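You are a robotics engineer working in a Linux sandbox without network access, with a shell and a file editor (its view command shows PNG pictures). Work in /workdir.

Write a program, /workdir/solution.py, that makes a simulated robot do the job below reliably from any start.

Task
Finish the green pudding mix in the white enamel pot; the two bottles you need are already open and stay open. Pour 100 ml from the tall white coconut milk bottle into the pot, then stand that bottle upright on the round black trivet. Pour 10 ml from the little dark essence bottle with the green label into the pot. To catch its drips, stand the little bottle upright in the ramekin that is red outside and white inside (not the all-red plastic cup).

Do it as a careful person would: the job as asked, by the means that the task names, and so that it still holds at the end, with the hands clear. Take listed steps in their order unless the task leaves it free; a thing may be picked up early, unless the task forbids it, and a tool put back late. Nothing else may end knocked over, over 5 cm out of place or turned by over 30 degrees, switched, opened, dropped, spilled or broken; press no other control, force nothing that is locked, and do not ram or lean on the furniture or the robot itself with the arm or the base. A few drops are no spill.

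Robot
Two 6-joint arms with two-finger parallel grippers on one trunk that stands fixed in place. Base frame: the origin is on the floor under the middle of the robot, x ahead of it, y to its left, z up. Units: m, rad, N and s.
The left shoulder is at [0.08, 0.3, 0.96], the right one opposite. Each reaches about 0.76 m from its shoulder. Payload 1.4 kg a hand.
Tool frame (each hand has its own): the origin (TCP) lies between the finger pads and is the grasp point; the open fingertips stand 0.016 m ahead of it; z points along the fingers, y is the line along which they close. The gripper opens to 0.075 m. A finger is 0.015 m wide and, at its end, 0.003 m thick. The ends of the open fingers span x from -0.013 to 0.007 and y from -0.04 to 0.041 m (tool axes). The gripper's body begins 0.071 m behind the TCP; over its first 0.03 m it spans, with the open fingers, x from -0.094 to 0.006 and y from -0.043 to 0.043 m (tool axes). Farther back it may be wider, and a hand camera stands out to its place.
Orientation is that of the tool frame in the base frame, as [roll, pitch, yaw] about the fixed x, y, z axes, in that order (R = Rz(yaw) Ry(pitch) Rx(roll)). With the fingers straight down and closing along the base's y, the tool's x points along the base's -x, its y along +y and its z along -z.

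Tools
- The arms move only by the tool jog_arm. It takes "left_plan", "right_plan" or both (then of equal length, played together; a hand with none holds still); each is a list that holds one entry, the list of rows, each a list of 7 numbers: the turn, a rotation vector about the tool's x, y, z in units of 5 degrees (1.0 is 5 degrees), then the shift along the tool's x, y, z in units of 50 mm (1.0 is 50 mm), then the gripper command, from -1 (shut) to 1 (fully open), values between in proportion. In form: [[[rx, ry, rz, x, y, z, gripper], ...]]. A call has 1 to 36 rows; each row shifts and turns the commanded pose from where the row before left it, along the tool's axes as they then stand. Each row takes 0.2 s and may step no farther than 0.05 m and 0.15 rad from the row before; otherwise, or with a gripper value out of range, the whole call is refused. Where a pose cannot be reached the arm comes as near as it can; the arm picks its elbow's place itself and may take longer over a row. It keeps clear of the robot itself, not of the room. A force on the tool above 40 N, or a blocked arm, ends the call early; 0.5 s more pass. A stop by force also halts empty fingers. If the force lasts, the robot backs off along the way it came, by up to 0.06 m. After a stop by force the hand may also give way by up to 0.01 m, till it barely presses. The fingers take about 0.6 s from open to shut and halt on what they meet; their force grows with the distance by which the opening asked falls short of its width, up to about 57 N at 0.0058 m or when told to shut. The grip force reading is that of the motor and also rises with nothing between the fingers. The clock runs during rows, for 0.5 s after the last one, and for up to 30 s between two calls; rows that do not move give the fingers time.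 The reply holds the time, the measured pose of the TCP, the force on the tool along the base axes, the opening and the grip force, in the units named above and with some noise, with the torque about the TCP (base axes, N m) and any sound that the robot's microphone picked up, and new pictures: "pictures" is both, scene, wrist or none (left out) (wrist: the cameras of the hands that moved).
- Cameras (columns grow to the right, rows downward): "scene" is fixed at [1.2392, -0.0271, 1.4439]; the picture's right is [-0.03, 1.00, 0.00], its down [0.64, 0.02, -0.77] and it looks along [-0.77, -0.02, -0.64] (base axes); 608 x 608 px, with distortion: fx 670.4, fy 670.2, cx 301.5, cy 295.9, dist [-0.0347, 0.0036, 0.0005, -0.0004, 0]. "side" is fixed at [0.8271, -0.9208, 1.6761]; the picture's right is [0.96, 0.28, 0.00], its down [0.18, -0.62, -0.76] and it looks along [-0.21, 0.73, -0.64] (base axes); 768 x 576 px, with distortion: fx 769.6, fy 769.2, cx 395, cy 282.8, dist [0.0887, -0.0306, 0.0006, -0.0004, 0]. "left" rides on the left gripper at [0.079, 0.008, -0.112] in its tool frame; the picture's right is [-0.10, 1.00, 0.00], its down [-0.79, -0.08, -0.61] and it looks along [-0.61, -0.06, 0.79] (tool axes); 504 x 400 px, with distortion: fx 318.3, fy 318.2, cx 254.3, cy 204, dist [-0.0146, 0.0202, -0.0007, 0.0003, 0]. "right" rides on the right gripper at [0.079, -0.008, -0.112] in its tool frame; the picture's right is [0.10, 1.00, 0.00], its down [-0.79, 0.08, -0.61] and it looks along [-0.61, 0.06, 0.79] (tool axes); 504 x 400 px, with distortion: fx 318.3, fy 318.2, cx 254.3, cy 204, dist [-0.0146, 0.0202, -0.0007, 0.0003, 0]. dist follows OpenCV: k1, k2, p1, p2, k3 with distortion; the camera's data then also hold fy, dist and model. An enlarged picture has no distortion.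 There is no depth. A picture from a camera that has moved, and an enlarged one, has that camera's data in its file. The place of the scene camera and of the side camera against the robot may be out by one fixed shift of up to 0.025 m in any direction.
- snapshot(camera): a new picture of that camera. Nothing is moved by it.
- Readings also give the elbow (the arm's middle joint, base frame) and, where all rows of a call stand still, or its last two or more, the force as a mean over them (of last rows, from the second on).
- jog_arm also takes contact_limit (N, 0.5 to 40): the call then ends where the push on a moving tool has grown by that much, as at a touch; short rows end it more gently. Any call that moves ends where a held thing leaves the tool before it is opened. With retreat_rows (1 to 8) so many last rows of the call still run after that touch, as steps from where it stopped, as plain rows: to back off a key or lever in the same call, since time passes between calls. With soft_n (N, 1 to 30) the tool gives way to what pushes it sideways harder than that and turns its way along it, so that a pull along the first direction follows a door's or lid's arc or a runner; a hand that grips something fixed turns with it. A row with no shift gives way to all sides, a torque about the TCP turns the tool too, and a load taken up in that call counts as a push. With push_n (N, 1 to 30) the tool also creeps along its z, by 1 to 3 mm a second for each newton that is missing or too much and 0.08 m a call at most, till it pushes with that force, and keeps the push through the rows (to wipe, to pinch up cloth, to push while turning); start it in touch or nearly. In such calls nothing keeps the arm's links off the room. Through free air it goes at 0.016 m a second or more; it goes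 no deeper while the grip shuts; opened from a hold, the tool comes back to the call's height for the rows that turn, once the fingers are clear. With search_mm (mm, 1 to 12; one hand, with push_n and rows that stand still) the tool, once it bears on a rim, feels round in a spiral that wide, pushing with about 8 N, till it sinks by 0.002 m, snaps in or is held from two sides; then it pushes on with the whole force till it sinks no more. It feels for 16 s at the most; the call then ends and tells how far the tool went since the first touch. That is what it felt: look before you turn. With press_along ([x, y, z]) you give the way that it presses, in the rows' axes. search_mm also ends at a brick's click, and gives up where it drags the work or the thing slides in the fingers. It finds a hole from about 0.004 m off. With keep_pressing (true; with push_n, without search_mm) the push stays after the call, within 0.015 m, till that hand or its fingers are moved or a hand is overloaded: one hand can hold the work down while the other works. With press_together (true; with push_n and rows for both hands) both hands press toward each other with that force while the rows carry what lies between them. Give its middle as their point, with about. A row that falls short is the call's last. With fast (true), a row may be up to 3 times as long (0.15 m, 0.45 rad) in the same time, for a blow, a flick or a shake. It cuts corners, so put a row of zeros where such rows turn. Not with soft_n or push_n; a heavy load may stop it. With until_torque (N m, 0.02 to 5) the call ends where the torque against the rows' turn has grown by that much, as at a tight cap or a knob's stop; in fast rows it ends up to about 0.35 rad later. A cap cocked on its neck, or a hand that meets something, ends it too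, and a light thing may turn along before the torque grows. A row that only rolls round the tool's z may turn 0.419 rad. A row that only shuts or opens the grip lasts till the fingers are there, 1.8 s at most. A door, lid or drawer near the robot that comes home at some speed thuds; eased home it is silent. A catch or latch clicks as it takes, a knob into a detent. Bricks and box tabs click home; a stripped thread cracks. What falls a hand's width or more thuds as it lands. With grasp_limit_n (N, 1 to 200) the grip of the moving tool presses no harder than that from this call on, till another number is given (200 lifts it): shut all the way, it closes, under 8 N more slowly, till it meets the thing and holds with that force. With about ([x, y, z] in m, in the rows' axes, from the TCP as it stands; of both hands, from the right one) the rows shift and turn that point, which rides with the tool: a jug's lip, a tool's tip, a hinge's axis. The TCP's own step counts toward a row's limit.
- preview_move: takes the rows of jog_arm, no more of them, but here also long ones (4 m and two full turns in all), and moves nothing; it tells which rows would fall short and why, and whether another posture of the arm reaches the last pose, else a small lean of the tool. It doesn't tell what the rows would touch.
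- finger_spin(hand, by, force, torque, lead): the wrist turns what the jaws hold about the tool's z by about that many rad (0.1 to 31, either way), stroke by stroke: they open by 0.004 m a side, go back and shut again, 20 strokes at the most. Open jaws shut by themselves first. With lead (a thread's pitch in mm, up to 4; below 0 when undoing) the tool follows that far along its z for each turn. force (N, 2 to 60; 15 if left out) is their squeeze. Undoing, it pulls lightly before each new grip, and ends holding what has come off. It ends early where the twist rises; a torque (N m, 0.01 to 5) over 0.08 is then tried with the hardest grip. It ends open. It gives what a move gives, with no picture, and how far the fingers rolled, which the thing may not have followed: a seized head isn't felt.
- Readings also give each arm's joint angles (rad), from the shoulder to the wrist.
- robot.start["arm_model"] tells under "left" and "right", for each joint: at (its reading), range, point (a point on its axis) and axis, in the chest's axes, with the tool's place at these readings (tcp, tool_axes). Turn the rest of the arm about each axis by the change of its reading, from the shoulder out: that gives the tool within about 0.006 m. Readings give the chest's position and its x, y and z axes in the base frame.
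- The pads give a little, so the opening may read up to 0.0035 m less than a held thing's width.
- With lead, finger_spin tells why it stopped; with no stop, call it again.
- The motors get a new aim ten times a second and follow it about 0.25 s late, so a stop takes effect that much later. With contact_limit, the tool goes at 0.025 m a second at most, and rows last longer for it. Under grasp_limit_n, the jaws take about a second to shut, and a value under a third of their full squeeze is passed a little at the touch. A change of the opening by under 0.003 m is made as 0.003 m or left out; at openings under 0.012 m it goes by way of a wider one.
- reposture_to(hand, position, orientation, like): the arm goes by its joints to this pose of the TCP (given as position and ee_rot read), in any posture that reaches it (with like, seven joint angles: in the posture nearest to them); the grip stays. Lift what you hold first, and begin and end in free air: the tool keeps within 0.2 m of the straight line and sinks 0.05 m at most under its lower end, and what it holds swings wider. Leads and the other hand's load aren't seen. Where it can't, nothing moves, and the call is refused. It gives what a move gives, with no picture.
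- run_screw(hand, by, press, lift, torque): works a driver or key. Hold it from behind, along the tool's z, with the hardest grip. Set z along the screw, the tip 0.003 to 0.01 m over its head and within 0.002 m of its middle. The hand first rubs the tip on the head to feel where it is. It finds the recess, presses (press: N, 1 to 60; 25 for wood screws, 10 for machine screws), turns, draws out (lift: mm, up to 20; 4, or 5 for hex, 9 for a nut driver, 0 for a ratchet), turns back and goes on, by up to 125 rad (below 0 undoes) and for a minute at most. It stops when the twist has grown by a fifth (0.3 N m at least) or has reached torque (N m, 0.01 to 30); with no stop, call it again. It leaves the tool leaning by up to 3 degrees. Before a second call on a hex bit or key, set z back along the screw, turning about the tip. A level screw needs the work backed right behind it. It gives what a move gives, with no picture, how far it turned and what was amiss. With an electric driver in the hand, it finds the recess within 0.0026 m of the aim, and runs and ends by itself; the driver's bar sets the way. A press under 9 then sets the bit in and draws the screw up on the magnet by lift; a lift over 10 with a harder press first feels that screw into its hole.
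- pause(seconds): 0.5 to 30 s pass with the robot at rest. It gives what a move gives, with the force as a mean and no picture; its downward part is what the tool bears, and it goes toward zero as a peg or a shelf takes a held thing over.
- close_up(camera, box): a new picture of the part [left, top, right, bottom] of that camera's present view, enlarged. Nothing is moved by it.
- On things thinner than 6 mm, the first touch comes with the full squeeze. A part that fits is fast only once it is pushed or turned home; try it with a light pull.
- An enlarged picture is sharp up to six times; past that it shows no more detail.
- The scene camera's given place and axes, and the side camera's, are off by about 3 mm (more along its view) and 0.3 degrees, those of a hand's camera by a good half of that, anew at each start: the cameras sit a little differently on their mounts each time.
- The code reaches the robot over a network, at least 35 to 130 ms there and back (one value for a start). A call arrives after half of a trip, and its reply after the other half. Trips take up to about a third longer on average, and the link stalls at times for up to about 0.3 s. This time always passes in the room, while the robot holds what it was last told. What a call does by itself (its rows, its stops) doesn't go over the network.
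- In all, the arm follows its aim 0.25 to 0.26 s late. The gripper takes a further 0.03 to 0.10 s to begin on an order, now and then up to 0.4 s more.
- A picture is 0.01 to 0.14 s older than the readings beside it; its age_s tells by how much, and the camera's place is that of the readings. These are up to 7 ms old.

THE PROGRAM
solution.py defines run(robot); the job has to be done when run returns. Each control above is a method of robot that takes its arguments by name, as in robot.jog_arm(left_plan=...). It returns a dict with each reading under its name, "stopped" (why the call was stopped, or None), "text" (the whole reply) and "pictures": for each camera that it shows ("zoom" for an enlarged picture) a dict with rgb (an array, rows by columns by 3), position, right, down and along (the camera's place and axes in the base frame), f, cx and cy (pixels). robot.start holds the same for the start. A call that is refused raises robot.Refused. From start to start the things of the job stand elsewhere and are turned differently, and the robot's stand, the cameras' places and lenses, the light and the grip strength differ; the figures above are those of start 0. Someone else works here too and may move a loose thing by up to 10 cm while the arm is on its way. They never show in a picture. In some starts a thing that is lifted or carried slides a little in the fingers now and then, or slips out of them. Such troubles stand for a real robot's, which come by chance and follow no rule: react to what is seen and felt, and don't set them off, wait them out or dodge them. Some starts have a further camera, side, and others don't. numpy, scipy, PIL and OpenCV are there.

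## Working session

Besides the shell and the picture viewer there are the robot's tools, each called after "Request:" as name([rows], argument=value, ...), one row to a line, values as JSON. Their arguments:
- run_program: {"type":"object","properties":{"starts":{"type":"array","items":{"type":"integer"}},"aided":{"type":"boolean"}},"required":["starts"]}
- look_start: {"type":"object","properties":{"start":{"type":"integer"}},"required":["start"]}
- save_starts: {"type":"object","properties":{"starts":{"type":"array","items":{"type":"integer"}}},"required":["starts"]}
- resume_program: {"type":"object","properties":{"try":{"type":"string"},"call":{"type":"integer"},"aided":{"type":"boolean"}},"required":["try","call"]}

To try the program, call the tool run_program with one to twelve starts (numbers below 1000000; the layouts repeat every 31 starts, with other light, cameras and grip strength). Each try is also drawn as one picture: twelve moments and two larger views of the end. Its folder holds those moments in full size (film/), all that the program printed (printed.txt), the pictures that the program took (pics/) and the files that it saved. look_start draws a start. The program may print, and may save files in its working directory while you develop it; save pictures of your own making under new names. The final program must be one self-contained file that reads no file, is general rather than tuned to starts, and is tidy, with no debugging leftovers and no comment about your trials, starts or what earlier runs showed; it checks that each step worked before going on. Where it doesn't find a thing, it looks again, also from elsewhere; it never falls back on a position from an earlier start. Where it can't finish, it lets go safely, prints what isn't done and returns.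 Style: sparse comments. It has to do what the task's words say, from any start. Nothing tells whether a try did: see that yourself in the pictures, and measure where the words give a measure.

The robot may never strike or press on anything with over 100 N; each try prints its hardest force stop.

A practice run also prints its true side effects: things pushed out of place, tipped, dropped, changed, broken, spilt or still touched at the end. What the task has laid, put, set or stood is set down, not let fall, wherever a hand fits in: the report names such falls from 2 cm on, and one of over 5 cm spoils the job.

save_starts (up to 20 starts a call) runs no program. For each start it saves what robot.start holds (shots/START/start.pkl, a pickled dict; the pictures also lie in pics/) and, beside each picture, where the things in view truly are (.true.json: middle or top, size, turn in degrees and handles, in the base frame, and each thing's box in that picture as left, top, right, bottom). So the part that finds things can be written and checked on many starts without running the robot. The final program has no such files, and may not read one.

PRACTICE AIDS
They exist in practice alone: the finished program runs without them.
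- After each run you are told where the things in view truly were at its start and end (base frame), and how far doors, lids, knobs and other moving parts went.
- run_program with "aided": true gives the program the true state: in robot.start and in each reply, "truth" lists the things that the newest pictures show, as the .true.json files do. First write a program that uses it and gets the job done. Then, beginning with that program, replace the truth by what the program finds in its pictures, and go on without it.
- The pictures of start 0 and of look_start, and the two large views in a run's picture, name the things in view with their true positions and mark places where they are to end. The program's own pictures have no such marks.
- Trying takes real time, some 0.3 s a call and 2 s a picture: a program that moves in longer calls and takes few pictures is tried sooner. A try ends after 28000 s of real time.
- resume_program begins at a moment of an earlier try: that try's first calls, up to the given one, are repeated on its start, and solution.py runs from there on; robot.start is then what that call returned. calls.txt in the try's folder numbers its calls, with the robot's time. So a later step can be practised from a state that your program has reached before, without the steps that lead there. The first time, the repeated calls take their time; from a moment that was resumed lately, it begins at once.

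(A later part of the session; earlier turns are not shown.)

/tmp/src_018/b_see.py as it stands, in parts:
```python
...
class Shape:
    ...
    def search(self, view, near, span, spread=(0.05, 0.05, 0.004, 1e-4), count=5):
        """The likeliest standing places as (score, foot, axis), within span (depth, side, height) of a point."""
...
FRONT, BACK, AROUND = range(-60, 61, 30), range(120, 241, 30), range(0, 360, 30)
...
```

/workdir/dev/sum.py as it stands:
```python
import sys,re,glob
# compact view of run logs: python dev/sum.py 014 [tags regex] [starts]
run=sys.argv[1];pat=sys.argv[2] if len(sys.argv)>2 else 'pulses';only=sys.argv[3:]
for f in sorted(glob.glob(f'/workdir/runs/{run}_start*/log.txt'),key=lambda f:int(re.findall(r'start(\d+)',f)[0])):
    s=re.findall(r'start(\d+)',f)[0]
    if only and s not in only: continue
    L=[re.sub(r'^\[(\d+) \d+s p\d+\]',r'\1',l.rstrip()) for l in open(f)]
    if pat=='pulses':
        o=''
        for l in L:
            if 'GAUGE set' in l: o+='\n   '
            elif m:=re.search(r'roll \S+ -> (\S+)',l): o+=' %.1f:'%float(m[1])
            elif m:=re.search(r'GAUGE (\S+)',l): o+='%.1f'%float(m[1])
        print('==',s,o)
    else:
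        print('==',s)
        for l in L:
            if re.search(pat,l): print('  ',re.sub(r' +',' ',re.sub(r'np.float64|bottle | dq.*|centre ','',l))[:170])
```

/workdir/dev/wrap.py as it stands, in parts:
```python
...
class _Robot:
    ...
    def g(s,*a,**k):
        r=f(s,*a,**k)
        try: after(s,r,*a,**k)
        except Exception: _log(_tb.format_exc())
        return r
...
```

Request:
run_program(starts=[2,3,5,6,8,9,11,16,17,18,19,20], aided=true)

```text
start 2: the program ran to its end; ended at 263 s after 216 calls; force stops 0; side effects: none; picture: runs/019_start2/film.png
truly, at the start (base frame, m): coconut milk bottle middle [0.757, -0.064, 0.859], turned -45.0 degrees; enamel pot middle [0.678, 0.172, 0.806], turned -34.0 degrees; trivet top [0.581, -0.134, 0.778], turned 150.0 degrees; pandan essence bottle middle [0.362, 0.086, 0.805], turned 113.0 degrees; ramekin middle [0.389, -0.035, 0.783], turned 59.0 degrees; fluted pudding mould middle [0.423, 0.409, 0.795], turned -45.0 degrees; lid middle [0.622, 0.368, 0.767], turned -45.0 degrees; gas knob middle [0.224, 0.492, 0.807], turned to 0.0 degrees (shut 0.0, open 170.0); trivet middle [0.581, -0.134, 0.769], turned 150.0 degrees; banana slice middle [0.567, 0.519, 0.768], turned -167.0 degrees; cartridge lock middle [0.366, 0.596, 0.798], slid to 0.0 (shut 0.0, open 0.01); cartridge cover middle [0.347, 0.604, 0.842], turned to -0.0 degrees (shut 0.0, open 120.0); banana slice middle [0.547, 0.548, 0.768], turned -150.0 degrees; banana slice middle [0.601, 0.51, 0.768], turned -178.0 degrees; gas cartridge middle [0.33, 0.599, 0.807], turned -45.0 degrees; banana slice middle [0.58, 0.553, 0.768], turned -141.0 degrees
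truly, at the end (base frame, m): coconut milk bottle middle [0.58, -0.136, 0.877], turned -47.0 degrees; enamel pot middle [0.678, 0.172, 0.806], turned -34.0 degrees; trivet top [0.581, -0.134, 0.778], turned 150.0 degrees; pandan essence bottle middle [0.392, -0.041, 0.813], turned 107.0 degrees; ramekin middle [0.389, -0.035, 0.783], turned 59.0 degrees; cartridge cover middle [0.347, 0.604, 0.842], turned to -0.0 degrees (shut 0.0, open 120.0); gas knob middle [0.224, 0.492, 0.807], turned to 0.0 degrees (shut 0.0, open 170.0); gas cartridge middle [0.33, 0.599, 0.807], turned -45.0 degrees; cartridge lock middle [0.366, 0.596, 0.798], slid to 0.0 (shut 0.0, open 0.01); fluted pudding mould middle [0.423, 0.409, 0.795], turned -45.0 degrees; table gas stove middle [0.233, 0.679, 0.816], turned -45.0 degrees; banana slice middle [0.547, 0.548, 0.768], turned -150.0 degrees; banana slice middle [0.55, 0.582, 0.768], turned 125.0 degrees; banana slice middle [0.567, 0.519, 0.768], turned -167.0 degrees; banana slice middle [0.58, 0.553, 0.768], turned -141.0 degrees; banana slice middle [0.575, 0.607, 0.768], turned 68.0 degrees
truly, parts that move: gas knob turns from 0 (shut) to 170 (open) degrees: 0 at the start, 0 to 0 on the way, 0 at the end; cartridge lock slides from 0 (shut) to 10 (open) mm: 0 at the start, 0 to 0 on the way, 0 at the end; cartridge cover turns from 0 (shut) to 120 (open) degrees: -0 at the start, -0 to -0 on the way, -0 at the end; agar box flap turns from 0 (shut) to 150 (open) degrees: -0 at the start, -0 to -0 on the way, -0 at the end
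poured [102.4, 10.3] stood 2 t 261.0 pics 154

start 3: the program ran to its end; ended at 267 s after 231 calls; force stops 0; side effects: none; picture: runs/019_start3/film.png
truly, at the start (base frame, m): coconut milk bottle middle [0.721, -0.099, 0.859], turned -45.0 degrees; enamel pot middle [0.631, 0.112, 0.806], turned 40.0 degrees; trivet top [0.559, -0.22, 0.778], turned 54.0 degrees; pandan essence bottle middle [0.39, 0.093, 0.805], turned 65.0 degrees; ramekin middle [0.322, -0.011, 0.783], turned 69.0 degrees; fluted pudding mould middle [0.387, 0.373, 0.795], turned -45.0 degrees; trivet middle [0.559, -0.22, 0.769], turned 54.0 degrees; lid middle [0.587, 0.332, 0.767], turned -45.0 degrees; banana slice middle [0.531, 0.484, 0.768], turned -167.0 degrees; banana slice middle [0.511, 0.512, 0.768], turned -150.0 degrees; banana slice middle [0.565, 0.475, 0.768], turned -178.0 degrees; gas knob middle [0.189, 0.456, 0.807], turned to 0.0 degrees (shut 0.0, open 170.0); cartridge lock middle [0.331, 0.56, 0.798], slid to 0.0 (shut 0.0, open 0.01); cartridge cover middle [0.312, 0.569, 0.842], turned to -0.0 degrees (shut 0.0, open 120.0); banana slice middle [0.544, 0.518, 0.768], turned -141.0 degrees; banana slice middle [0.515, 0.547, 0.768], turned 125.0 degrees
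truly, at the end (base frame, m): coconut milk bottle middle [0.56, -0.215, 0.877], turned -40.0 degrees; enamel pot middle [0.631, 0.112, 0.806], turned 40.0 degrees; trivet top [0.559, -0.22, 0.778], turned 54.0 degrees; pandan essence bottle middle [0.322, -0.012, 0.813], turned 36.0 degrees; ramekin middle [0.322, -0.011, 0.783], turned 69.0 degrees; cartridge cover middle [0.312, 0.569, 0.842], turned to -0.0 degrees (shut 0.0, open 120.0); gas knob middle [0.189, 0.456, 0.807], turned to 0.0 degrees (shut 0.0, open 170.0); cartridge lock middle [0.331, 0.56, 0.798], slid to 0.0 (shut 0.0, open 0.01); fluted pudding mould middle [0.387, 0.373, 0.795], turned -45.0 degrees; table gas stove middle [0.198, 0.643, 0.816], turned -45.0 degrees; banana slice middle [0.511, 0.512, 0.768], turned -150.0 degrees; banana slice middle [0.515, 0.547, 0.768], turned 125.0 degrees; banana slice middle [0.531, 0.484, 0.768], turned -167.0 degrees; banana slice middle [0.544, 0.518, 0.768], turned -141.0 degrees; banana slice middle [0.539, 0.572, 0.768], turned 68.0 degrees; plate for the banana slices middle [0.561, 0.525, 0.77], turned -45.0 degrees
truly, parts that move: gas knob turns from 0 (shut) to 170 (open) degrees: 0 at the start, 0 to 0 on the way, 0 at the end; cartridge lock slides from 0 (shut) to 10 (open) mm: 0 at the start, 0 to 0 on the way, 0 at the end; cartridge cover turns from 0 (shut) to 120 (open) degrees: -0 at the start, -0 to -0 on the way, -0 at the end; agar box flap turns from 0 (shut) to 150 (open) degrees: -0 at the start, -0 to -0 on the way, -0 at the end
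poured [100.0, 9.9] stood 2 t 264.5 pics 171

start 5: the program ran to its end; ended at 343 s after 295 calls; force stops 0; side effects: none; picture: runs/019_start5/film.png
truly, at the start (base frame, m): coconut milk bottle middle [0.721, -0.028, 0.859], turned -45.0 degrees; enamel pot middle [0.665, 0.132, 0.806], turned 46.0 degrees; trivet top [0.557, -0.102, 0.778], turned -46.0 degrees; pandan essence bottle middle [0.358, 0.208, 0.805], turned -146.0 degrees; ramekin middle [0.383, -0.011, 0.783], turned -124.0 degrees; fluted pudding mould middle [0.387, 0.444, 0.795], turned -45.0 degrees; lid middle [0.587, 0.403, 0.767], turned -45.0 degrees; trivet middle [0.557, -0.102, 0.769], turned -46.0 degrees; banana slice middle [0.531, 0.554, 0.768], turned -167.0 degrees; gas knob middle [0.189, 0.527, 0.807], turned to 0.0 degrees (shut 0.0, open 170.0); banana slice middle [0.565, 0.545, 0.768], turned -178.0 degrees; banana slice middle [0.511, 0.583, 0.768], turned -150.0 degrees; banana slice middle [0.544, 0.588, 0.768], turned -141.0 degrees; banana slice middle [0.597, 0.56, 0.768], turned 141.0 degrees; cartridge lock middle [0.331, 0.631, 0.798], slid to 0.0 (shut 0.0, open 0.01); cartridge cover middle [0.312, 0.64, 0.842], turned to -0.0 degrees (shut 0.0, open 120.0)
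truly, at the end (base frame, m): coconut milk bottle middle [0.563, -0.101, 0.877], turned -53.0 degrees; enamel pot middle [0.665, 0.132, 0.806], turned 46.0 degrees; pandan essence bottle middle [0.375, 0.002, 0.813], turned -145.0 degrees; ramekin middle [0.383, -0.011, 0.783], turned -124.0 degrees; cartridge cover middle [0.312, 0.64, 0.842], turned to -0.0 degrees (shut 0.0, open 120.0); gas knob middle [0.189, 0.527, 0.807], turned to 0.0 degrees (shut 0.0, open 170.0); fluted pudding mould middle [0.387, 0.444, 0.795], turned -45.0 degrees; cartridge lock middle [0.331, 0.631, 0.798], slid to 0.0 (shut 0.0, open 0.01); table gas stove middle [0.198, 0.714, 0.816], turned -45.0 degrees; banana slice middle [0.511, 0.583, 0.768], turned -150.0 degrees; banana slice middle [0.531, 0.554, 0.768], turned -167.0 degrees; banana slice middle [0.515, 0.618, 0.768], turned 125.0 degrees; banana slice middle [0.544, 0.588, 0.768], turned -141.0 degrees; banana slice middle [0.565, 0.545, 0.768], turned -178.0 degrees; banana slice middle [0.539, 0.642, 0.768], turned 68.0 degrees; plate for the banana slices middle [0.561, 0.596, 0.77], turned -45.0 degrees
truly, parts that move: gas knob turns from 0 (shut) to 170 (open) degrees: 0 at the start, 0 to 0 on the way, 0 at the end; cartridge lock slides from 0 (shut) to 10 (open) mm: 0 at the start, 0 to 0 on the way, 0 at the end; cartridge cover turns from 0 (shut) to 120 (open) degrees: -0 at the start, -0 to -0 on the way, -0 at the end; agar box flap turns from 0 (shut) to 150 (open) degrees: -0 at the start, -0 to -0 on the way, -0 at the end
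poured [99.1, 9.6] stood 2 t 341.0 pics 220

start 6: the program ran to its end; ended at 271 s after 244 calls; force stops 0; side effects: none; picture: runs/019_start6/film.png
truly, at the start (base frame, m): coconut milk bottle middle [0.721, -0.099, 0.859], turned -45.0 degrees; enamel pot middle [0.687, 0.134, 0.806], turned -45.0 degrees; trivet top [0.656, -0.252, 0.778], turned -35.0 degrees; pandan essence bottle middle [0.34, 0.112, 0.805], turned 140.0 degrees; ramekin middle [0.484, -0.035, 0.783], turned -41.0 degrees; fluted pudding mould middle [0.387, 0.373, 0.795], turned -45.0 degrees; lid middle [0.587, 0.332, 0.767], turned -45.0 degrees; banana slice middle [0.531, 0.484, 0.768], turned -167.0 degrees; gas knob middle [0.189, 0.456, 0.807], turned to 0.0 degrees (shut 0.0, open 170.0); banana slice middle [0.511, 0.512, 0.768], turned -150.0 degrees; banana slice middle [0.565, 0.475, 0.768], turned -178.0 degrees; cartridge lock middle [0.331, 0.56, 0.798], slid to 0.0 (shut 0.0, open 0.01); cartridge cover middle [0.312, 0.569, 0.842], turned to -0.0 degrees (shut 0.0, open 120.0); trivet middle [0.656, -0.252, 0.769], turned -35.0 degrees; banana slice middle [0.544, 0.518, 0.768], turned -141.0 degrees; banana slice middle [0.515, 0.547, 0.768], turned 125.0 degrees
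truly, at the end (base frame, m): coconut milk bottle middle [0.656, -0.25, 0.877], turned -57.0 degrees; enamel pot middle [0.687, 0.134, 0.806], turned -45.0 degrees; trivet top [0.656, -0.252, 0.778], turned -35.0 degrees; pandan essence bottle middle [0.485, -0.042, 0.813], turned 155.0 degrees; ramekin middle [0.484, -0.035, 0.783], turned -41.0 degrees; cartridge cover middle [0.312, 0.569, 0.842], turned to -0.0 degrees (shut 0.0, open 120.0); gas knob middle [0.189, 0.456, 0.807], turned to 0.0 degrees (shut 0.0, open 170.0); cartridge lock middle [0.331, 0.56, 0.798], slid to 0.0 (shut 0.0, open 0.01); table gas stove middle [0.198, 0.643, 0.816], turned -45.0 degrees; fluted pudding mould middle [0.387, 0.373, 0.795], turned -45.0 degrees; banana slice middle [0.511, 0.512, 0.768], turned -150.0 degrees; banana slice middle [0.515, 0.547, 0.768], turned 125.0 degrees; banana slice middle [0.531, 0.484, 0.768], turned -167.0 degrees; banana slice middle [0.544, 0.518, 0.768], turned -141.0 degrees; banana slice middle [0.539, 0.572, 0.768], turned 68.0 degrees; plate for the banana slices middle [0.561, 0.525, 0.77], turned -45.0 degrees
truly, parts that move: gas knob turns from 0 (shut) to 170 (open) degrees: 0 at the start, 0 to 0 on the way, 0 at the end; cartridge lock slides from 0 (shut) to 10 (open) mm: 0 at the start, 0 to 0 on the way, 0 at the end; cartridge cover turns from 0 (shut) to 120 (open) degrees: -0 at the start, -0 to -0 on the way, -0 at the end; agar box flap turns from 0 (shut) to 150 (open) degrees: -0 at the start, -0 to -0 on the way, -0 at the end
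poured [105.5, 10.6] stood 2 t 269.0 pics 183

start 8: the program ran to its end; ended at 275 s after 237 calls; force stops 0; side effects: none; picture: runs/019_start8/film.png
truly, at the start (base frame, m): coconut milk bottle middle [0.721, -0.099, 0.859], turned -45.0 degrees; enamel pot middle [0.687, 0.134, 0.806], turned -45.0 degrees; trivet top [0.52, -0.157, 0.778], turned -127.0 degrees; pandan essence bottle middle [0.349, 0.111, 0.805], turned -93.0 degrees; ramekin middle [0.441, 0.035, 0.783], turned 109.0 degrees; fluted pudding mould middle [0.387, 0.373, 0.795], turned -45.0 degrees; trivet middle [0.52, -0.157, 0.769], turned -127.0 degrees; lid middle [0.587, 0.332, 0.767], turned -45.0 degrees; banana slice middle [0.531, 0.484, 0.768], turned -167.0 degrees; banana slice middle [0.511, 0.512, 0.768], turned -150.0 degrees; banana slice middle [0.565, 0.475, 0.768], turned -178.0 degrees; gas knob middle [0.189, 0.456, 0.807], turned to 0.0 degrees (shut 0.0, open 170.0); cartridge lock middle [0.331, 0.56, 0.798], slid to 0.0 (shut 0.0, open 0.01); cartridge cover middle [0.312, 0.569, 0.842], turned to -0.0 degrees (shut 0.0, open 120.0); banana slice middle [0.544, 0.518, 0.768], turned -141.0 degrees; gas cartridge middle [0.295, 0.564, 0.807], turned -45.0 degrees
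truly, at the end (base frame, m): coconut milk bottle middle [0.525, -0.156, 0.877], turned -55.0 degrees; enamel pot middle [0.687, 0.134, 0.806], turned -45.0 degrees; trivet top [0.52, -0.157, 0.778], turned -127.0 degrees; pandan essence bottle middle [0.446, 0.033, 0.813], turned -77.0 degrees; ramekin middle [0.44, 0.037, 0.783], turned 111.0 degrees; cartridge cover middle [0.312, 0.569, 0.842], turned to -0.0 degrees (shut 0.0, open 120.0); gas cartridge middle [0.295, 0.564, 0.807], turned -45.0 degrees; gas knob middle [0.189, 0.456, 0.807], turned to 0.0 degrees (shut 0.0, open 170.0); cartridge lock middle [0.331, 0.56, 0.798], slid to 0.0 (shut 0.0, open 0.01); fluted pudding mould middle [0.387, 0.373, 0.795], turned -45.0 degrees; table gas stove middle [0.198, 0.643, 0.816], turned -45.0 degrees; banana slice middle [0.511, 0.512, 0.768], turned -150.0 degrees; banana slice middle [0.515, 0.547, 0.768], turned 125.0 degrees; banana slice middle [0.531, 0.484, 0.768], turned -167.0 degrees; banana slice middle [0.544, 0.518, 0.768], turned -141.0 degrees; banana slice middle [0.539, 0.572, 0.768], turned 68.0 degrees
truly, parts that move: gas knob turns from 0 (shut) to 170 (open) degrees: 0 at the start, 0 to 0 on the way, 0 at the end; cartridge lock slides from 0 (shut) to 10 (open) mm: 0 at the start, 0 to 0 on the way, 0 at the end; cartridge cover turns from 0 (shut) to 120 (open) degrees: -0 at the start, -0 to -0 on the way, -0 at the end; agar box flap turns from 0 (shut) to 150 (open) degrees: -0 at the start, -0 to 110 on the way, 110 at the end
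poured [101.9, 10.3] stood 2 t 273.1 pics 174

start 9: the program ran to its end; ended at 289 s after 261 calls; force stops 0; side effects: none; picture: runs/019_start9/film.png
truly, at the start (base frame, m): coconut milk bottle middle [0.686, -0.064, 0.859], turned -45.0 degrees; enamel pot middle [0.652, 0.17, 0.806], turned -45.0 degrees; trivet top [0.636, -0.263, 0.778], turned -32.0 degrees; pandan essence bottle middle [0.446, 0.11, 0.805], turned -99.0 degrees; ramekin middle [0.366, -0.013, 0.783], turned -2.0 degrees; fluted pudding mould middle [0.352, 0.409, 0.795], turned -45.0 degrees; lid middle [0.552, 0.368, 0.767], turned -45.0 degrees; trivet middle [0.636, -0.263, 0.769], turned -32.0 degrees; banana slice middle [0.496, 0.519, 0.768], turned -167.0 degrees; banana slice middle [0.53, 0.51, 0.768], turned -178.0 degrees; banana slice middle [0.476, 0.548, 0.768], turned -150.0 degrees; banana slice middle [0.509, 0.553, 0.768], turned -141.0 degrees; banana slice middle [0.561, 0.525, 0.768], turned 141.0 degrees; banana slice middle [0.54, 0.55, 0.768], turned -117.0 degrees; plate for the banana slices middle [0.525, 0.561, 0.77], turned -45.0 degrees; banana slice middle [0.479, 0.582, 0.768], turned 125.0 degrees
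truly, at the end (base frame, m): coconut milk bottle middle [0.64, -0.261, 0.877], turned -63.0 degrees; enamel pot middle [0.652, 0.17, 0.806], turned -45.0 degrees; trivet top [0.636, -0.263, 0.778], turned -32.0 degrees; pandan essence bottle middle [0.368, -0.016, 0.813], turned -120.0 degrees; ramekin middle [0.366, -0.013, 0.783], turned -2.0 degrees; cartridge cover middle [0.276, 0.604, 0.842], turned to -0.0 degrees (shut 0.0, open 120.0); gas knob middle [0.154, 0.492, 0.807], turned to 0.0 degrees (shut 0.0, open 170.0); cartridge lock middle [0.296, 0.596, 0.798], slid to 0.0 (shut 0.0, open 0.01); fluted pudding mould middle [0.352, 0.409, 0.795], turned -45.0 degrees; banana slice middle [0.476, 0.548, 0.768], turned -150.0 degrees; table gas stove middle [0.163, 0.679, 0.816], turned -45.0 degrees; banana slice middle [0.496, 0.519, 0.768], turned -167.0 degrees; banana slice middle [0.479, 0.582, 0.768], turned 125.0 degrees; banana slice middle [0.509, 0.553, 0.768], turned -141.0 degrees; banana slice middle [0.53, 0.51, 0.768], turned -178.0 degrees; banana slice middle [0.504, 0.607, 0.768], turned 68.0 degrees
truly, parts that move: cartridge cover turns from 0 (shut) to 120 (open) degrees: -0 at the start, -0 to -0 on the way, -0 at the end; gas knob turns from 0 (shut) to 170 (open) degrees: 0 at the start, 0 to 0 on the way, 0 at the end; cartridge lock slides from 0 (shut) to 10 (open) mm: 0 at the start, 0 to 0 on the way, 0 at the end; agar box flap turns from 0 (shut) to 150 (open) degrees: -0 at the start, -0 to -0 on the way, -0 at the end
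poured [99.9, 9.9] stood 2 t 285.3 pics 196

start 11: the program ran to its end; ended at 288 s after 262 calls; force stops 0; side effects: none; picture: runs/019_start11/film.png
truly, at the start (base frame, m): coconut milk bottle middle [0.766, -0.093, 0.859], turned -51.0 degrees; enamel pot middle [0.758, 0.134, 0.806], turned -45.0 degrees; trivet top [0.654, -0.213, 0.778], turned 34.0 degrees; pandan essence bottle middle [0.549, 0.064, 0.805], turned -9.0 degrees; ramekin middle [0.441, -0.006, 0.783], turned 127.0 degrees; fluted pudding mould middle [0.458, 0.373, 0.795], turned -45.0 degrees; gas knob middle [0.26, 0.456, 0.807], turned to 0.0 degrees (shut 0.0, open 170.0); cartridge cover middle [0.382, 0.569, 0.842], turned to -0.0 degrees (shut 0.0, open 120.0); cartridge lock middle [0.402, 0.56, 0.798], slid to 0.0 (shut 0.0, open 0.01); lid middle [0.658, 0.332, 0.767], turned -45.0 degrees; trivet middle [0.654, -0.213, 0.769], turned 34.0 degrees; banana slice middle [0.602, 0.484, 0.768], turned -167.0 degrees; banana slice middle [0.582, 0.512, 0.768], turned -150.0 degrees; banana slice middle [0.636, 0.475, 0.768], turned -178.0 degrees; banana slice middle [0.615, 0.518, 0.768], turned -141.0 degrees; banana slice middle [0.585, 0.547, 0.768], turned 125.0 degrees
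truly, at the end (base frame, m): coconut milk bottle middle [0.657, -0.209, 0.877], turned -35.0 degrees; enamel pot middle [0.758, 0.134, 0.806], turned -45.0 degrees; trivet top [0.654, -0.213, 0.778], turned 34.0 degrees; pandan essence bottle middle [0.443, -0.001, 0.813], turned -20.0 degrees; ramekin middle [0.441, -0.006, 0.783], turned 127.0 degrees; gas knob middle [0.26, 0.456, 0.807], turned to 0.0 degrees (shut 0.0, open 170.0); cartridge cover middle [0.382, 0.569, 0.842], turned to -0.0 degrees (shut 0.0, open 120.0); cartridge lock middle [0.402, 0.56, 0.798], slid to 0.0 (shut 0.0, open 0.01); table gas stove middle [0.269, 0.643, 0.816], turned -45.0 degrees; fluted pudding mould middle [0.458, 0.373, 0.795], turned -45.0 degrees; banana slice middle [0.582, 0.512, 0.768], turned -150.0 degrees; banana slice middle [0.585, 0.547, 0.768], turned 125.0 degrees; banana slice middle [0.602, 0.484, 0.768], turned -167.0 degrees; banana slice middle [0.615, 0.518, 0.768], turned -141.0 degrees; banana slice middle [0.61, 0.572, 0.768], turned 68.0 degrees; banana slice middle [0.636, 0.475, 0.768], turned -178.0 degrees
truly, parts that move: gas knob turns from 0 (shut) to 170 (open) degrees: 0 at the start, 0 to 0 on the way, 0 at the end; cartridge cover turns from 0 (shut) to 120 (open) degrees: -0 at the start, -0 to -0 on the way, -0 at the end; cartridge lock slides from 0 (shut) to 10 (open) mm: 0 at the start, 0 to 0 on the way, 0 at the end; agar box flap turns from 0 (shut) to 150 (open) degrees: -0 at the start, -0 to -0 on the way, -0 at the end
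poured [103.4, 10.8] stood 2 t 286.2 pics 185

start 16: the program ran to its end; ended at 274 s after 215 calls; force stops 0; side effects: none; picture: runs/019_start16/film.png
truly, at the start (base frame, m): coconut milk bottle middle [0.716, -0.031, 0.859], turned -143.0 degrees; enamel pot middle [0.611, 0.109, 0.806], turned 53.0 degrees; trivet top [0.617, -0.251, 0.778], turned 51.0 degrees; pandan essence bottle middle [0.332, 0.083, 0.805], turned 110.0 degrees; ramekin middle [0.426, -0.072, 0.783], turned -121.0 degrees; fluted pudding mould middle [0.387, 0.373, 0.795], turned -45.0 degrees; lid middle [0.587, 0.332, 0.767], turned -45.0 degrees; trivet middle [0.617, -0.251, 0.769], turned 51.0 degrees; banana slice middle [0.531, 0.484, 0.768], turned -167.0 degrees; banana slice middle [0.511, 0.512, 0.768], turned -150.0 degrees; banana slice middle [0.565, 0.475, 0.768], turned -178.0 degrees; gas knob middle [0.189, 0.456, 0.807], turned to 0.0 degrees (shut 0.0, open 170.0); cartridge lock middle [0.331, 0.56, 0.798], slid to 0.0 (shut 0.0, open 0.01); cartridge cover middle [0.312, 0.569, 0.842], turned to -0.0 degrees (shut 0.0, open 120.0); banana slice middle [0.544, 0.518, 0.768], turned -141.0 degrees; banana slice middle [0.515, 0.547, 0.768], turned 125.0 degrees
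truly, at the end (base frame, m): coconut milk bottle middle [0.625, -0.251, 0.877], turned -161.0 degrees; enamel pot middle [0.611, 0.109, 0.806], turned 53.0 degrees; pandan essence bottle middle [0.432, -0.072, 0.813], turned 86.0 degrees; ramekin middle [0.426, -0.072, 0.783], turned -121.0 degrees; cartridge cover middle [0.312, 0.569, 0.842], turned to -0.0 degrees (shut 0.0, open 120.0); gas knob middle [0.189, 0.456, 0.807], turned to 0.0 degrees (shut 0.0, open 170.0); cartridge lock middle [0.331, 0.56, 0.798], slid to 0.0 (shut 0.0, open 0.01); fluted pudding mould middle [0.387, 0.373, 0.795], turned -45.0 degrees; table gas stove middle [0.198, 0.643, 0.816], turned -45.0 degrees; banana slice middle [0.511, 0.512, 0.768], turned -150.0 degrees; banana slice middle [0.515, 0.547, 0.768], turned 125.0 degrees; banana slice middle [0.531, 0.484, 0.768], turned -167.0 degrees; banana slice middle [0.544, 0.518, 0.768], turned -141.0 degrees; banana slice middle [0.539, 0.572, 0.768], turned 68.0 degrees; banana slice middle [0.565, 0.475, 0.768], turned -178.0 degrees; plate for the banana slices middle [0.561, 0.525, 0.77], turned -45.0 degrees
truly, parts that move: gas knob turns from 0 (shut) to 170 (open) degrees: 0 at the start, 0 to 0 on the way, 0 at the end; cartridge lock slides from 0 (shut) to 10 (open) mm: 0 at the start, 0 to 0 on the way, 0 at the end; cartridge cover turns from 0 (shut) to 120 (open) degrees: -0 at the start, -0 to -0 on the way, -0 at the end; agar box flap turns from 0 (shut) to 150 (open) degrees: -0 at the start, -0 to -0 on the way, -0 at the end
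poured [98.8, 10.1] stood 2 t 271.6 pics 150

start 17: the program ran to its end; ended at 388 s after 341 calls; force stops 0; side effects: none; picture: runs/019_start17/film.png
truly, at the start (base frame, m): coconut milk bottle middle [0.629, -0.046, 0.859], turned -40.0 degrees; enamel pot middle [0.687, 0.134, 0.806], turned -45.0 degrees; trivet top [0.542, -0.219, 0.778], turned -134.0 degrees; pandan essence bottle middle [0.497, 0.073, 0.805], turned 17.0 degrees; ramekin middle [0.356, 0.041, 0.783], turned -40.0 degrees; fluted pudding mould middle [0.387, 0.373, 0.795], turned -45.0 degrees; trivet middle [0.542, -0.219, 0.769], turned -134.0 degrees; lid middle [0.587, 0.332, 0.767], turned -45.0 degrees; banana slice middle [0.531, 0.484, 0.768], turned -167.0 degrees; banana slice middle [0.511, 0.512, 0.768], turned -150.0 degrees; banana slice middle [0.565, 0.475, 0.768], turned -178.0 degrees; gas knob middle [0.189, 0.456, 0.807], turned to 0.0 degrees (shut 0.0, open 170.0); cartridge lock middle [0.331, 0.56, 0.798], slid to 0.0 (shut 0.0, open 0.01); cartridge cover middle [0.312, 0.569, 0.842], turned to -0.0 degrees (shut 0.0, open 120.0); banana slice middle [0.544, 0.518, 0.768], turned -141.0 degrees; banana slice middle [0.515, 0.547, 0.768], turned 125.0 degrees
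truly, at the end (base frame, m): coconut milk bottle middle [0.542, -0.217, 0.877], turned -63.0 degrees; enamel pot middle [0.687, 0.134, 0.806], turned -45.0 degrees; trivet top [0.542, -0.219, 0.778], turned -134.0 degrees; pandan essence bottle middle [0.36, 0.039, 0.813], turned -14.0 degrees; ramekin middle [0.356, 0.041, 0.783], turned -40.0 degrees; cartridge cover middle [0.312, 0.569, 0.842], turned to -0.0 degrees (shut 0.0, open 120.0); gas knob middle [0.189, 0.456, 0.807], turned to 0.0 degrees (shut 0.0, open 170.0); cartridge lock middle [0.331, 0.56, 0.798], slid to 0.0 (shut 0.0, open 0.01); fluted pudding mould middle [0.387, 0.373, 0.795], turned -45.0 degrees; table gas stove middle [0.198, 0.643, 0.816], turned -45.0 degrees; banana slice middle [0.511, 0.512, 0.768], turned -150.0 degrees; banana slice middle [0.515, 0.547, 0.768], turned 125.0 degrees; banana slice middle [0.531, 0.484, 0.768], turned -167.0 degrees; banana slice middle [0.544, 0.518, 0.768], turned -141.0 degrees; banana slice middle [0.539, 0.572, 0.768], turned 68.0 degrees; plate for the banana slices middle [0.561, 0.525, 0.77], turned -45.0 degrees
truly, parts that move: gas knob turns from 0 (shut) to 170 (open) degrees: 0 at the start, 0 to 0 on the way, 0 at the end; cartridge lock slides from 0 (shut) to 10 (open) mm: 0 at the start, 0 to 0 on the way, 0 at the end; cartridge cover turns from 0 (shut) to 120 (open) degrees: -0 at the start, -0 to -0 on the way, -0 at the end; agar box flap turns from 0 (shut) to 150 (open) degrees: -0 at the start, -0 to -0 on the way, -0 at the end; agar box flap turns from 0 (shut) to 150 (open) degrees: -0 at the start, -0 to -0 on the way, -0 at the end; agar box flap turns from 0 (shut) to 150 (open) degrees: 110 at the start, 110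 to 110 on the way, 110 at the end
poured [105.0, 10.4] stood 2 t 385.7 pics 250

start 18: the program ran to its end; ended at 313 s after 293 calls; force stops 0; side effects: none; picture: runs/019_start18/film.png
truly, at the start (base frame, m): coconut milk bottle middle [0.721, -0.099, 0.859], turned -45.0 degrees; enamel pot middle [0.661, 0.101, 0.806], turned -47.0 degrees; trivet top [0.503, -0.154, 0.778], turned 31.0 degrees; pandan essence bottle middle [0.474, 0.052, 0.805], turned -2.0 degrees; ramekin middle [0.303, 0.08, 0.783], turned 86.0 degrees; fluted pudding mould middle [0.387, 0.373, 0.795], turned -45.0 degrees; trivet middle [0.503, -0.154, 0.769], turned 31.0 degrees; lid middle [0.587, 0.332, 0.767], turned -45.0 degrees; banana slice middle [0.531, 0.484, 0.768], turned -167.0 degrees; banana slice middle [0.511, 0.512, 0.768], turned -150.0 degrees; banana slice middle [0.565, 0.475, 0.768], turned -178.0 degrees; gas knob middle [0.189, 0.456, 0.807], turned to 0.0 degrees (shut 0.0, open 170.0); cartridge lock middle [0.331, 0.56, 0.798], slid to 0.0 (shut 0.0, open 0.01); cartridge cover middle [0.312, 0.569, 0.842], turned to -0.0 degrees (shut 0.0, open 120.0); banana slice middle [0.544, 0.518, 0.768], turned -141.0 degrees; banana slice middle [0.515, 0.547, 0.768], turned 125.0 degrees
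truly, at the end (base frame, m): coconut milk bottle middle [0.503, -0.148, 0.877], turned -44.0 degrees; enamel pot middle [0.661, 0.101, 0.806], turned -47.0 degrees; trivet top [0.503, -0.154, 0.778], turned 31.0 degrees; pandan essence bottle middle [0.307, 0.085, 0.813], turned 19.0 degrees; ramekin middle [0.303, 0.08, 0.783], turned 86.0 degrees; cartridge cover middle [0.312, 0.569, 0.842], turned to -0.0 degrees (shut 0.0, open 120.0); gas cartridge middle [0.295, 0.564, 0.807], turned -45.0 degrees; gas knob middle [0.189, 0.456, 0.807], turned to 0.0 degrees (shut 0.0, open 170.0); cartridge lock middle [0.331, 0.56, 0.798], slid to 0.0 (shut 0.0, open 0.01); fluted pudding mould middle [0.387, 0.373, 0.795], turned -45.0 degrees; table gas stove middle [0.198, 0.643, 0.816], turned -45.0 degrees; banana slice middle [0.511, 0.512, 0.768], turned -150.0 degrees; banana slice middle [0.515, 0.547, 0.768], turned 125.0 degrees; banana slice middle [0.531, 0.484, 0.768], turned -167.0 degrees; banana slice middle [0.544, 0.518, 0.768], turned -141.0 degrees; banana slice middle [0.539, 0.572, 0.768], turned 68.0 degrees
truly, parts that move: gas knob turns from 0 (shut) to 170 (open) degrees: 0 at the start, 0 to 0 on the way, 0 at the end; cartridge lock slides from 0 (shut) to 10 (open) mm: 0 at the start, 0 to 0 on the way, 0 at the end; cartridge cover turns from 0 (shut) to 120 (open) degrees: -0 at the start, -0 to -0 on the way, -0 at the end; agar box flap turns from 0 (shut) to 150 (open) degrees: -0 at the start, -0 to -0 on the way, -0 at the end
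poured [105.2, 10.0] stood 2 t 309.7 pics 211

start 19: the program ran to its end; ended at 266 s after 228 calls; force stops 0; side effects: none; picture: runs/019_start19/film.png
truly, at the start (base frame, m): coconut milk bottle middle [0.64, -0.18, 0.859], turned -90.0 degrees; enamel pot middle [0.741, 0.02, 0.806], turned -102.0 degrees; trivet top [0.459, -0.133, 0.778], turned 60.0 degrees; pandan essence bottle middle [0.483, 0.258, 0.805], turned 132.0 degrees; ramekin middle [0.409, 0.139, 0.783], turned 171.0 degrees; trivet middle [0.459, -0.133, 0.769], turned 60.0 degrees; ladle middle [0.675, -0.367, 0.802], turned -101.0 degrees; fluted pudding mould middle [0.738, 0.39, 0.795], turned -90.0 degrees; gas knob middle [0.656, 0.589, 0.807], turned to 0.0 degrees (shut 0.0, open 170.0); spoon middle [0.77, -0.35, 0.769], turned -90.0 degrees; lid middle [0.78, -0.2, 0.768], turned -90.0 degrees
truly, at the end (base frame, m): coconut milk bottle middle [0.457, -0.133, 0.877], turned -92.0 degrees; enamel pot middle [0.741, 0.02, 0.806], turned -102.0 degrees; trivet top [0.459, -0.133, 0.778], turned 60.0 degrees; pandan essence bottle middle [0.41, 0.14, 0.813], turned 112.0 degrees; ramekin middle [0.409, 0.139, 0.783], turned 171.0 degrees; gas knob middle [0.656, 0.589, 0.807], turned to 0.0 degrees (shut 0.0, open 170.0)
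truly, parts that move: gas knob turns from 0 (shut) to 170 (open) degrees: 0 at the start, 0 to 0 on the way, 0 at the end
poured [103.0, 9.7] stood 2 t 263.6 pics 166

start 20: the program ran to its end; ended at 360 s after 270 calls; force stops 0; side effects: none; picture: runs/019_start20/film.png
truly, at the start (base frame, m): coconut milk bottle middle [0.721, -0.028, 0.859], turned -45.0 degrees; enamel pot middle [0.687, 0.205, 0.806], turned -45.0 degrees; trivet top [0.589, -0.156, 0.778], turned 1.0 degrees; pandan essence bottle middle [0.34, 0.142, 0.805], turned 98.0 degrees; ramekin middle [0.491, 0.032, 0.783], turned 105.0 degrees; fluted pudding mould middle [0.387, 0.444, 0.795], turned -45.0 degrees; lid middle [0.587, 0.403, 0.767], turned -45.0 degrees; trivet middle [0.589, -0.156, 0.769], turned 1.0 degrees; banana slice middle [0.531, 0.554, 0.768], turned -167.0 degrees; gas knob middle [0.189, 0.527, 0.807], turned to 0.0 degrees (shut 0.0, open 170.0); banana slice middle [0.565, 0.545, 0.768], turned -178.0 degrees; banana slice middle [0.511, 0.583, 0.768], turned -150.0 degrees; banana slice middle [0.544, 0.588, 0.768], turned -141.0 degrees; banana slice middle [0.597, 0.56, 0.768], turned 141.0 degrees; cartridge lock middle [0.331, 0.631, 0.798], slid to 0.0 (shut 0.0, open 0.01); cartridge cover middle [0.312, 0.64, 0.842], turned to -0.0 degrees (shut 0.0, open 120.0)
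truly, at the end (base frame, m): coconut milk bottle middle [0.591, -0.158, 0.877], turned -56.0 degrees; enamel pot middle [0.687, 0.205, 0.806], turned -45.0 degrees; trivet top [0.589, -0.156, 0.778], turned 1.0 degrees; pandan essence bottle middle [0.492, 0.022, 0.813], turned 103.0 degrees; ramekin middle [0.491, 0.032, 0.783], turned 106.0 degrees; gas knob middle [0.189, 0.527, 0.807], turned to 0.0 degrees (shut 0.0, open 170.0); cartridge cover middle [0.312, 0.64, 0.842], turned to -0.0 degrees (shut 0.0, open 120.0); fluted pudding mould middle [0.387, 0.444, 0.795], turned -45.0 degrees; gas cartridge middle [0.295, 0.634, 0.807], turned -45.0 degrees; cartridge lock middle [0.331, 0.631, 0.798], slid to 0.0 (shut 0.0, open 0.01); table gas stove middle [0.198, 0.714, 0.816], turned -45.0 degrees; banana slice middle [0.511, 0.583, 0.768], turned -150.0 degrees; banana slice middle [0.531, 0.554, 0.768], turned -167.0 degrees; banana slice middle [0.515, 0.618, 0.768], turned 125.0 degrees; banana slice middle [0.544, 0.588, 0.768], turned -141.0 degrees; banana slice middle [0.565, 0.545, 0.768], turned -178.0 degrees
truly, parts that move: gas knob turns from 0 (shut) to 170 (open) degrees: 0 at the start, 0 to 0 on the way, 0 at the end; cartridge lock slides from 0 (shut) to 10 (open) mm: 0 at the start, 0 to 0 on the way, 0 at the end; cartridge cover turns from 0 (shut) to 120 (open) degrees: -0 at the start, -0 to -0 on the way, -0 at the end; agar box flap turns from 0 (shut) to 150 (open) degrees: -0 at the start, -0 to -0 on the way, -0 at the end; agar box flap turns from 0 (shut) to 150 (open) degrees: 110 at the start, 110 to 110 on the way, 110 at the end; agar box flap turns from 0 (shut) to 150 (open) degrees: -0 at the start, -0 to -0 on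 the way, -0 at the end
poured [98.2, 10.2] stood 2 t 357.8 pics 197
```

```bash
cd /workdir; python dev/sum.py 019 pulses; for f in runs/019_start*/log.txt; do echo "== $f" | cut -c13-20 | tr '\n' ' '; grep -h "held hover" $f | sed 's/.*tilt/tilt/; s/ w .*//' | tr '\n' ';'; grep -h "stands" $f | sed 's/.*stands//; s/true offset.*//' | tr -d '\n' | sed 's/True/T/g; s/False/F/g; s/seen//g'; grep -c "PUT BACK" $f | tr '\n' ' '; grep -c '!!' $f | tr '\n' ' ';  grep -h track $f | sed 's/.*match //' | sort -n | head -1; done
```

```text
== 2 
    81.7:0.3 84.6:23.7 87.2:65.0 88.1:89.3 88.2:102.4
    79.9:-0.1 82.3:0.0 85.1:0.1 87.6:5.8 89.2:7.8 89.9:7.3 91.5:10.3
== 3 
    81.7:-0.0 85.2:1.1 88.3:38.5 90.3:77.2 90.4:89.3 90.8:100.0
    79.9:0.0 82.6:0.0 85.3:4.3 87.3:6.7 88.2:7.5 89.6:9.9
== 5 
    82.0:-0.1 85.2:-0.0 88.5:20.4 91.1:59.8 92.1:84.3 92.2:94.6 92.4:99.1
    80.2:0.0 82.7:0.0 85.5:-0.1 88.2:0.0 91.3:4.3 93.0:5.3 94.9:8.0 95.5:9.1 95.9:9.1 96.4:9.2 96.0:9.6
== 6 
    82.0:4.0 84.5:35.7 87.0:80.1 86.9:94.6 87.3:105.5
    79.9:0.0 82.6:0.0 85.4:1.1 87.8:6.3 88.8:7.4 90.1:8.9 90.5:9.0 91.3:10.6
== 8 
    81.7:1.9 84.7:42.5 86.6:81.1 86.9:101.9
    80.1:0.0 82.9:0.6 85.3:5.1 87.1:7.1 88.1:8.5 88.3:9.5 88.2:9.5 88.9:9.5 88.9:10.3
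== 9 
    82.0:0.7 85.0:34.7 87.2:76.9 87.7:96.6 87.1:100.0
    80.2:0.0 82.6:0.0 85.4:1.3 87.8:3.9 90.0:7.3 91.1:8.3 91.5:9.3 91.9:9.3 92.2:9.9
== 11 
    82.0:0.7 84.7:18.7 87.5:62.6 88.7:91.2 88.8:103.4
    80.0:-0.0 82.5:-0.0 85.6:-0.0 88.5:4.3 90.6:6.4 91.7:5.8 94.1:10.8
== 16 
    81.7:1.6 84.7:31.4 86.9:75.8 87.1:94.7 86.9:98.8
    80.0:0.1 82.5:2.9 84.9:5.4 86.4:8.0 87.0:9.3 87.0:9.2 87.7:10.1
== 17 
    81.8:0.1 84.8:8.5 87.8:46.5 88.0:68.8 88.8:88.7 89.5:105.0
    79.9:0.0 82.8:0.0 85.6:-0.0
    79.9:-0.1 82.3:-0.0 85.1:-0.0 88.2:4.8 90.0:6.9 91.0:8.0 91.6:9.5 91.5:9.4 92.1:10.4
== 18 
    81.5:0.8 84.8:31.1 87.0:69.1 87.7:91.5 87.9:105.2
    79.8:-0.1 82.8:-0.0 85.8:-0.0 88.8:5.3 89.0:5.3 90.9:7.0 91.7:8.5 92.5:9.2 92.7:10.0
== 19 
    81.7:-0.1 85.1:16.3 87.7:55.1 89.0:86.7 89.5:103.0
    79.8:0.1 82.5:0.1 84.5:0.6 86.9:4.4 89.3:7.2 89.8:7.8 90.7:9.7
== 20 
    81.8:-0.1 85.2:-0.1 88.7:30.6 90.9:53.6 91.3:79.1 91.9:94.4 91.6:98.2
    80.0:0.1 82.6:0.1 85.2:0.1 88.3:3.3 90.4:4.0 93.0:7.4 93.6:8.7 91.7:8.8 92.6:8.7 93.6:9.1 94.1:10.2
start11/ tilt 1 0.4;tilt 2 0.6; T  T  T  T  T  T  T  T 0 1 0.84
start16/ tilt 1 0.5;tilt 1 0.1; T  T  T  T  T  T  T  T 0 0 0.92
start17/ tilt 0 1.6;tilt 6 0.6;tilt 1 0.3; T  T  T  T  T  T  T  T 1 0 0.84
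start18/ tilt 0 0.3;tilt 1 0.2; T  T  T  T  T  T  T  T 0 1 0.94
start19/ tilt 1 0.6;tilt 3 0.8; T  T  T  T  T  T  T  T 0 0 0.93
start2/l tilt 1 1.0;tilt 1 0.3; T  T  T  T  T  T  T  T 0 0 0.97
start20/ tilt 1 0.2;tilt 2 0.2; T  T  T  T  T  T  T  T 0 0 0.88
start3/l tilt 1 0.9;tilt 2 0.9; T  T  T  T  T  T  T  T 0 0 0.94
start5/l tilt 1 0.7;tilt 0 0.3; T  T  T  T  T  T  T  T 0 0 0.89
start6/l tilt 0 0.2;tilt 2 0.4; T  T  T  T  T  T  T  T 0 0 0.94
start8/l tilt 1 1.1;tilt 2 0.6; T  T  T  T  T  T  T  T 0 0 0.83
start9/l tilt 1 0.9;tilt 0 0.1; T  T  T  T  T  T  T  T 0 0 0.96
```

```bash
cd /workdir && grep -h '!!' runs/019_start*/log.txt | cut -c1-220; python dev/sum.py 019 'track ess|held|PUT|set_down|grasp' 17 | cut -c1-130; python dev/sum.py 019 'GAUGE|window' 2 | tail -30 | cut -c1-80
```

```text
[135 151s p98] !! stopped in row 9 (left hand): the held thing left the tool; the commanded pose is now the measured one []
[135 152s p97] !! stopped in row 10 (right hand): the held thing left the tool; the commanded pose is now the measured one []
== 17
   30 grasp True ((15.1), array([113.5, 2.7]))
   31 held grasp milk err(tool) [ 3.9 -0.4 -0.3] tilt 0 0.0 w 0.0653
   34 held lifted milk err(tool) [ 5.3 0.8 -0.3] tilt 2 1.6 w 0.0653
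   103 held poured milk err(tool) [ 2.3 -3.3 1.4] tilt 61 61.8 w 0.0653
   109 held hover milk err(tool) [7.2 2.1 1.5] tilt 0 1.6 w 0.0653
   120 set_down True droop 3.7
   141 grasp True ((34.2), array([44.5, 8.6]))
   142 held grasp essence err(tool) [ -2.2 0.2 -11.8] tilt 0 0.4 w 0.0332
   144 track esse True [-0.3 -0.4 0.3 0.3 -0.6] match 0.97
   145 held lifted essence err(tool) [ -0.8 0.3 -11.7] tilt 0 0.7 w 0.033
   153 track esse True [ 7.4 9.6 -5.4 0.2 2.2] match 0.89
   162 track esse True [ 7.4 9. -4.6 0. 2.6] match 0.89
   171 track esse True [ 7.4 9.2 -5.2 0.1 3.1] match 0.90
   180 track esse True [10. 11.2 -2.7 -0.4 3.6] match 0.90
   187 held poured essence err(tool) [ -0.7 -2.6 -15.5] tilt 62 62.5 w 0.033
   189 held hover essence err(tool) [ 5.7 2.3 -17.1] tilt 6 0.6 w 0.0298
   190 track esse True [ 7.5 13.5 -15.3 -0.7 16.1] match 0.90
   192 track esse True [ 6.5 13.2 -15.1 -1. 16.7] match 0.84
   199 set_down True droop 1.6
   199 PUT BACK
   216 grasp True ((33.9), array([45.3, 8.1]))
   217 held grasp essence err(tool) [-4.1 3. -8.5] tilt 0 0.1 w 0.0338
   219 track esse True [ 0. -0.2 -0.2 -0.2 -0.2] match 0.97
   220 held lifted essence err(tool) [-3.2 1.9 -8.6] tilt 1 0.5 w 0.0338
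   228 track esse True [ 0.2 0.2 -1.4 0.6 -1.5] match 0.97
   237 track esse True [ 0.4 -0.3 -1. 0.4 -1.4] match 0.97
   246 track esse True [ 0.7 -0.4 -0.8 0.4 -1.6] match 0.97
   255 track esse True [ 0.6 -0.4 -0.6 0.9 -2.1] match 0.97
   264 track esse True [ 0.7 0. -1. 0.7 -1.9] match 0.97
   273 track esse True [ 0.7 -0.5 -0.9 0.7 -2.3] match 0.97
   282 track esse True [ 0.8 -0.3 -0.7 0.7 -2.1] match 0.97
   291 track esse True [ 0.7 -0.3 -0.7 0.6 -2.1] match 0.97
   300 track esse True [ 0.7 -0.3 -0.6 0.7 -2.4] match 0.97
   309 track esse True [ 0.8 -0.6 -0.4 0.7 -2.5] match 0.97
   316 held poured essence err(tool) [-4. -2.3 -7.8] tilt 62 62.5 w 0.0338
   322 held hover essence err(tool) [-2.5 2.9 -7.9] tilt 1 0.3 w 0.0338
   325 track esse True [ 0.2 -0.6 0.5 0.4 -2.6] match 0.97
   327 track esse True [ 0.4 -0.5 0.5 0.4 -1.8] match 0.96
   333 set_down True droop 1.8
   152 window scene 9 45.5 0.5
   153 window scene 12 44.4 0.4
   154 window side 12 47.1 0.4
   155 window side 9 47.7 0.4
   155 GAUGE 0.03 +- 0.16
   159 window scene 9 45.5 0.5
   160 window scene 12 44.3 0.4
   161 window side 12 47.1 0.4
   162 window side 10 47.7 0.5
   162 GAUGE 0.10 +- 0.17
   166 window scene 9 45.7 0.5
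   167 window scene 12 44.6 0.4
   168 window side 12 47.3 0.4
   169 window side 9 47.9 0.4
   169 GAUGE 5.82 +- 0.21
   173 window scene 9 45.8 0.7
   174 window scene 12 44.6 0.6
   175 window side 12 47.4 0.6
   176 window side 9 48.0 0.9
   176 GAUGE 7.76 +- 0.17
   180 window scene 9 45.8 0.6
   181 window scene 12 44.6 0.7
   182 window side 12 47.4 0.6
   183 window side 9 48.0 0.9
   183 GAUGE 7.29 +- 0.19
   187 window scene 9 45.9 0.6
   188 window scene 12 44.7 0.7
   189 window side 12 47.5 0.6
   190 window side 9 48.1 0.9
   190 GAUGE 10.27 +- 0.24
```

```bash
cd /workdir && cat > dev/clr.py <<'E'
import re,glob,sys,numpy as np
for f in sorted(sum((glob.glob(f'/workdir/runs/{r}_start*/log.txt') for r in sys.argv[1:]),[])):
    o={}
    for l in open(f):
        if m:=re.search(r'grasp True \(np.float64\((\S+)\), array\(\[\s*(\S+),\s*(\S+)\]',l): g=np.array(list(map(float,m.groups())));d=np.zeros(3)
        elif m:=re.search(r'track \w+ True \[(.*?)\]',l): d=np.array(list(map(float,m[1].split())))[:3]
        elif 'GAUGE set' in l: last=0
        elif m:=re.search(r'GAUGE (\S+) ',l):
            a=float(m[1]);x=g+d;H=198 if g[1]>80 else 88
            mx,mz=-(H-x[1])*np.cos(np.radians(x[0])),x[2]-(H-x[1])*np.sin(np.radians(x[0]))
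            c=mz-np.interp(mx,[-94,-75,-53,-34,-16],[-50,-48,-37,-21,-1])
            if a-last>.8 and c<o.get(H,(99,))[0]: o[H]=(round(c,1),*x.round().tolist())
            last=a
    print(f.split('/')[3],o)
E
python dev/clr.py 019 014 | sed 's/np.float64//g'
```

```text
014_start1 {198: ((28.0), 15.0, 112.0, 2.0)}
014_start10 {198: ((43.9), 5.0, 114.0, 3.0), 88: ((5.1), 34.0, 47.0, 7.0)}
014_start12 {198: ((22.8), 20.0, 113.0, 4.0)}
014_start14 {198: ((29.9), 14.0, 117.0, 2.0), 88: ((6.9), 34.0, 45.0, 8.0)}
014_start22 {198: ((28.5), 15.0, 111.0, 2.0), 88: ((6.8), 34.0, 44.0, 8.0)}
014_start23 {198: ((29.9), 15.0, 114.0, 3.0), 88: ((6.9), 34.0, 44.0, 9.0)}
014_start4 {198: ((44.5), 5.0, 115.0, 3.0), 88: ((8.8), 34.0, 43.0, 10.0)}
014_start7 {198: ((29.1), 15.0, 113.0, 2.0), 88: ((4.6), 34.0, 48.0, 7.0)}
019_start11 {198: ((40.2), 6.0, 111.0, 0.0), 88: ((10.5), 30.0, 44.0, 8.0)}
019_start16 {88: ((4.2), 34.0, 46.0, 6.0)}
019_start17 {198: ((20.9), 21.0, 113.0, 2.0), 88: ((4.8), 35.0, 45.0, 7.0)}
019_start18 {198: ((31.6), 15.0, 110.0, 5.0), 88: ((2.2), 35.0, 48.0, 6.0)}
019_start19 {198: ((29.4), 15.0, 113.0, 3.0), 88: ((-1.4), 38.0, 48.0, 5.0)}
019_start2 {198: ((28.9), 15.0, 112.0, 3.0), 88: ((10.8), 30.0, 44.0, 8.0)}
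019_start20 {198: ((21.8), 18.0, 118.0, -1.0)}
019_start3 {198: ((28.9), 15.0, 114.0, 3.0), 88: ((4.1), 35.0, 48.0, 7.0)}
019_start5 {198: ((30.8), 15.0, 117.0, 3.0), 88: ((5.4), 32.0, 46.0, 5.0)}
019_start6 {198: ((28.4), 16.0, 114.0, 2.0)}
019_start8 {198: ((52.4), 10.0, 104.0, 19.0)}
019_start9 {198: ((29.9), 15.0, 113.0, 3.0), 88: ((6.9), 35.0, 42.0, 9.0)}
```

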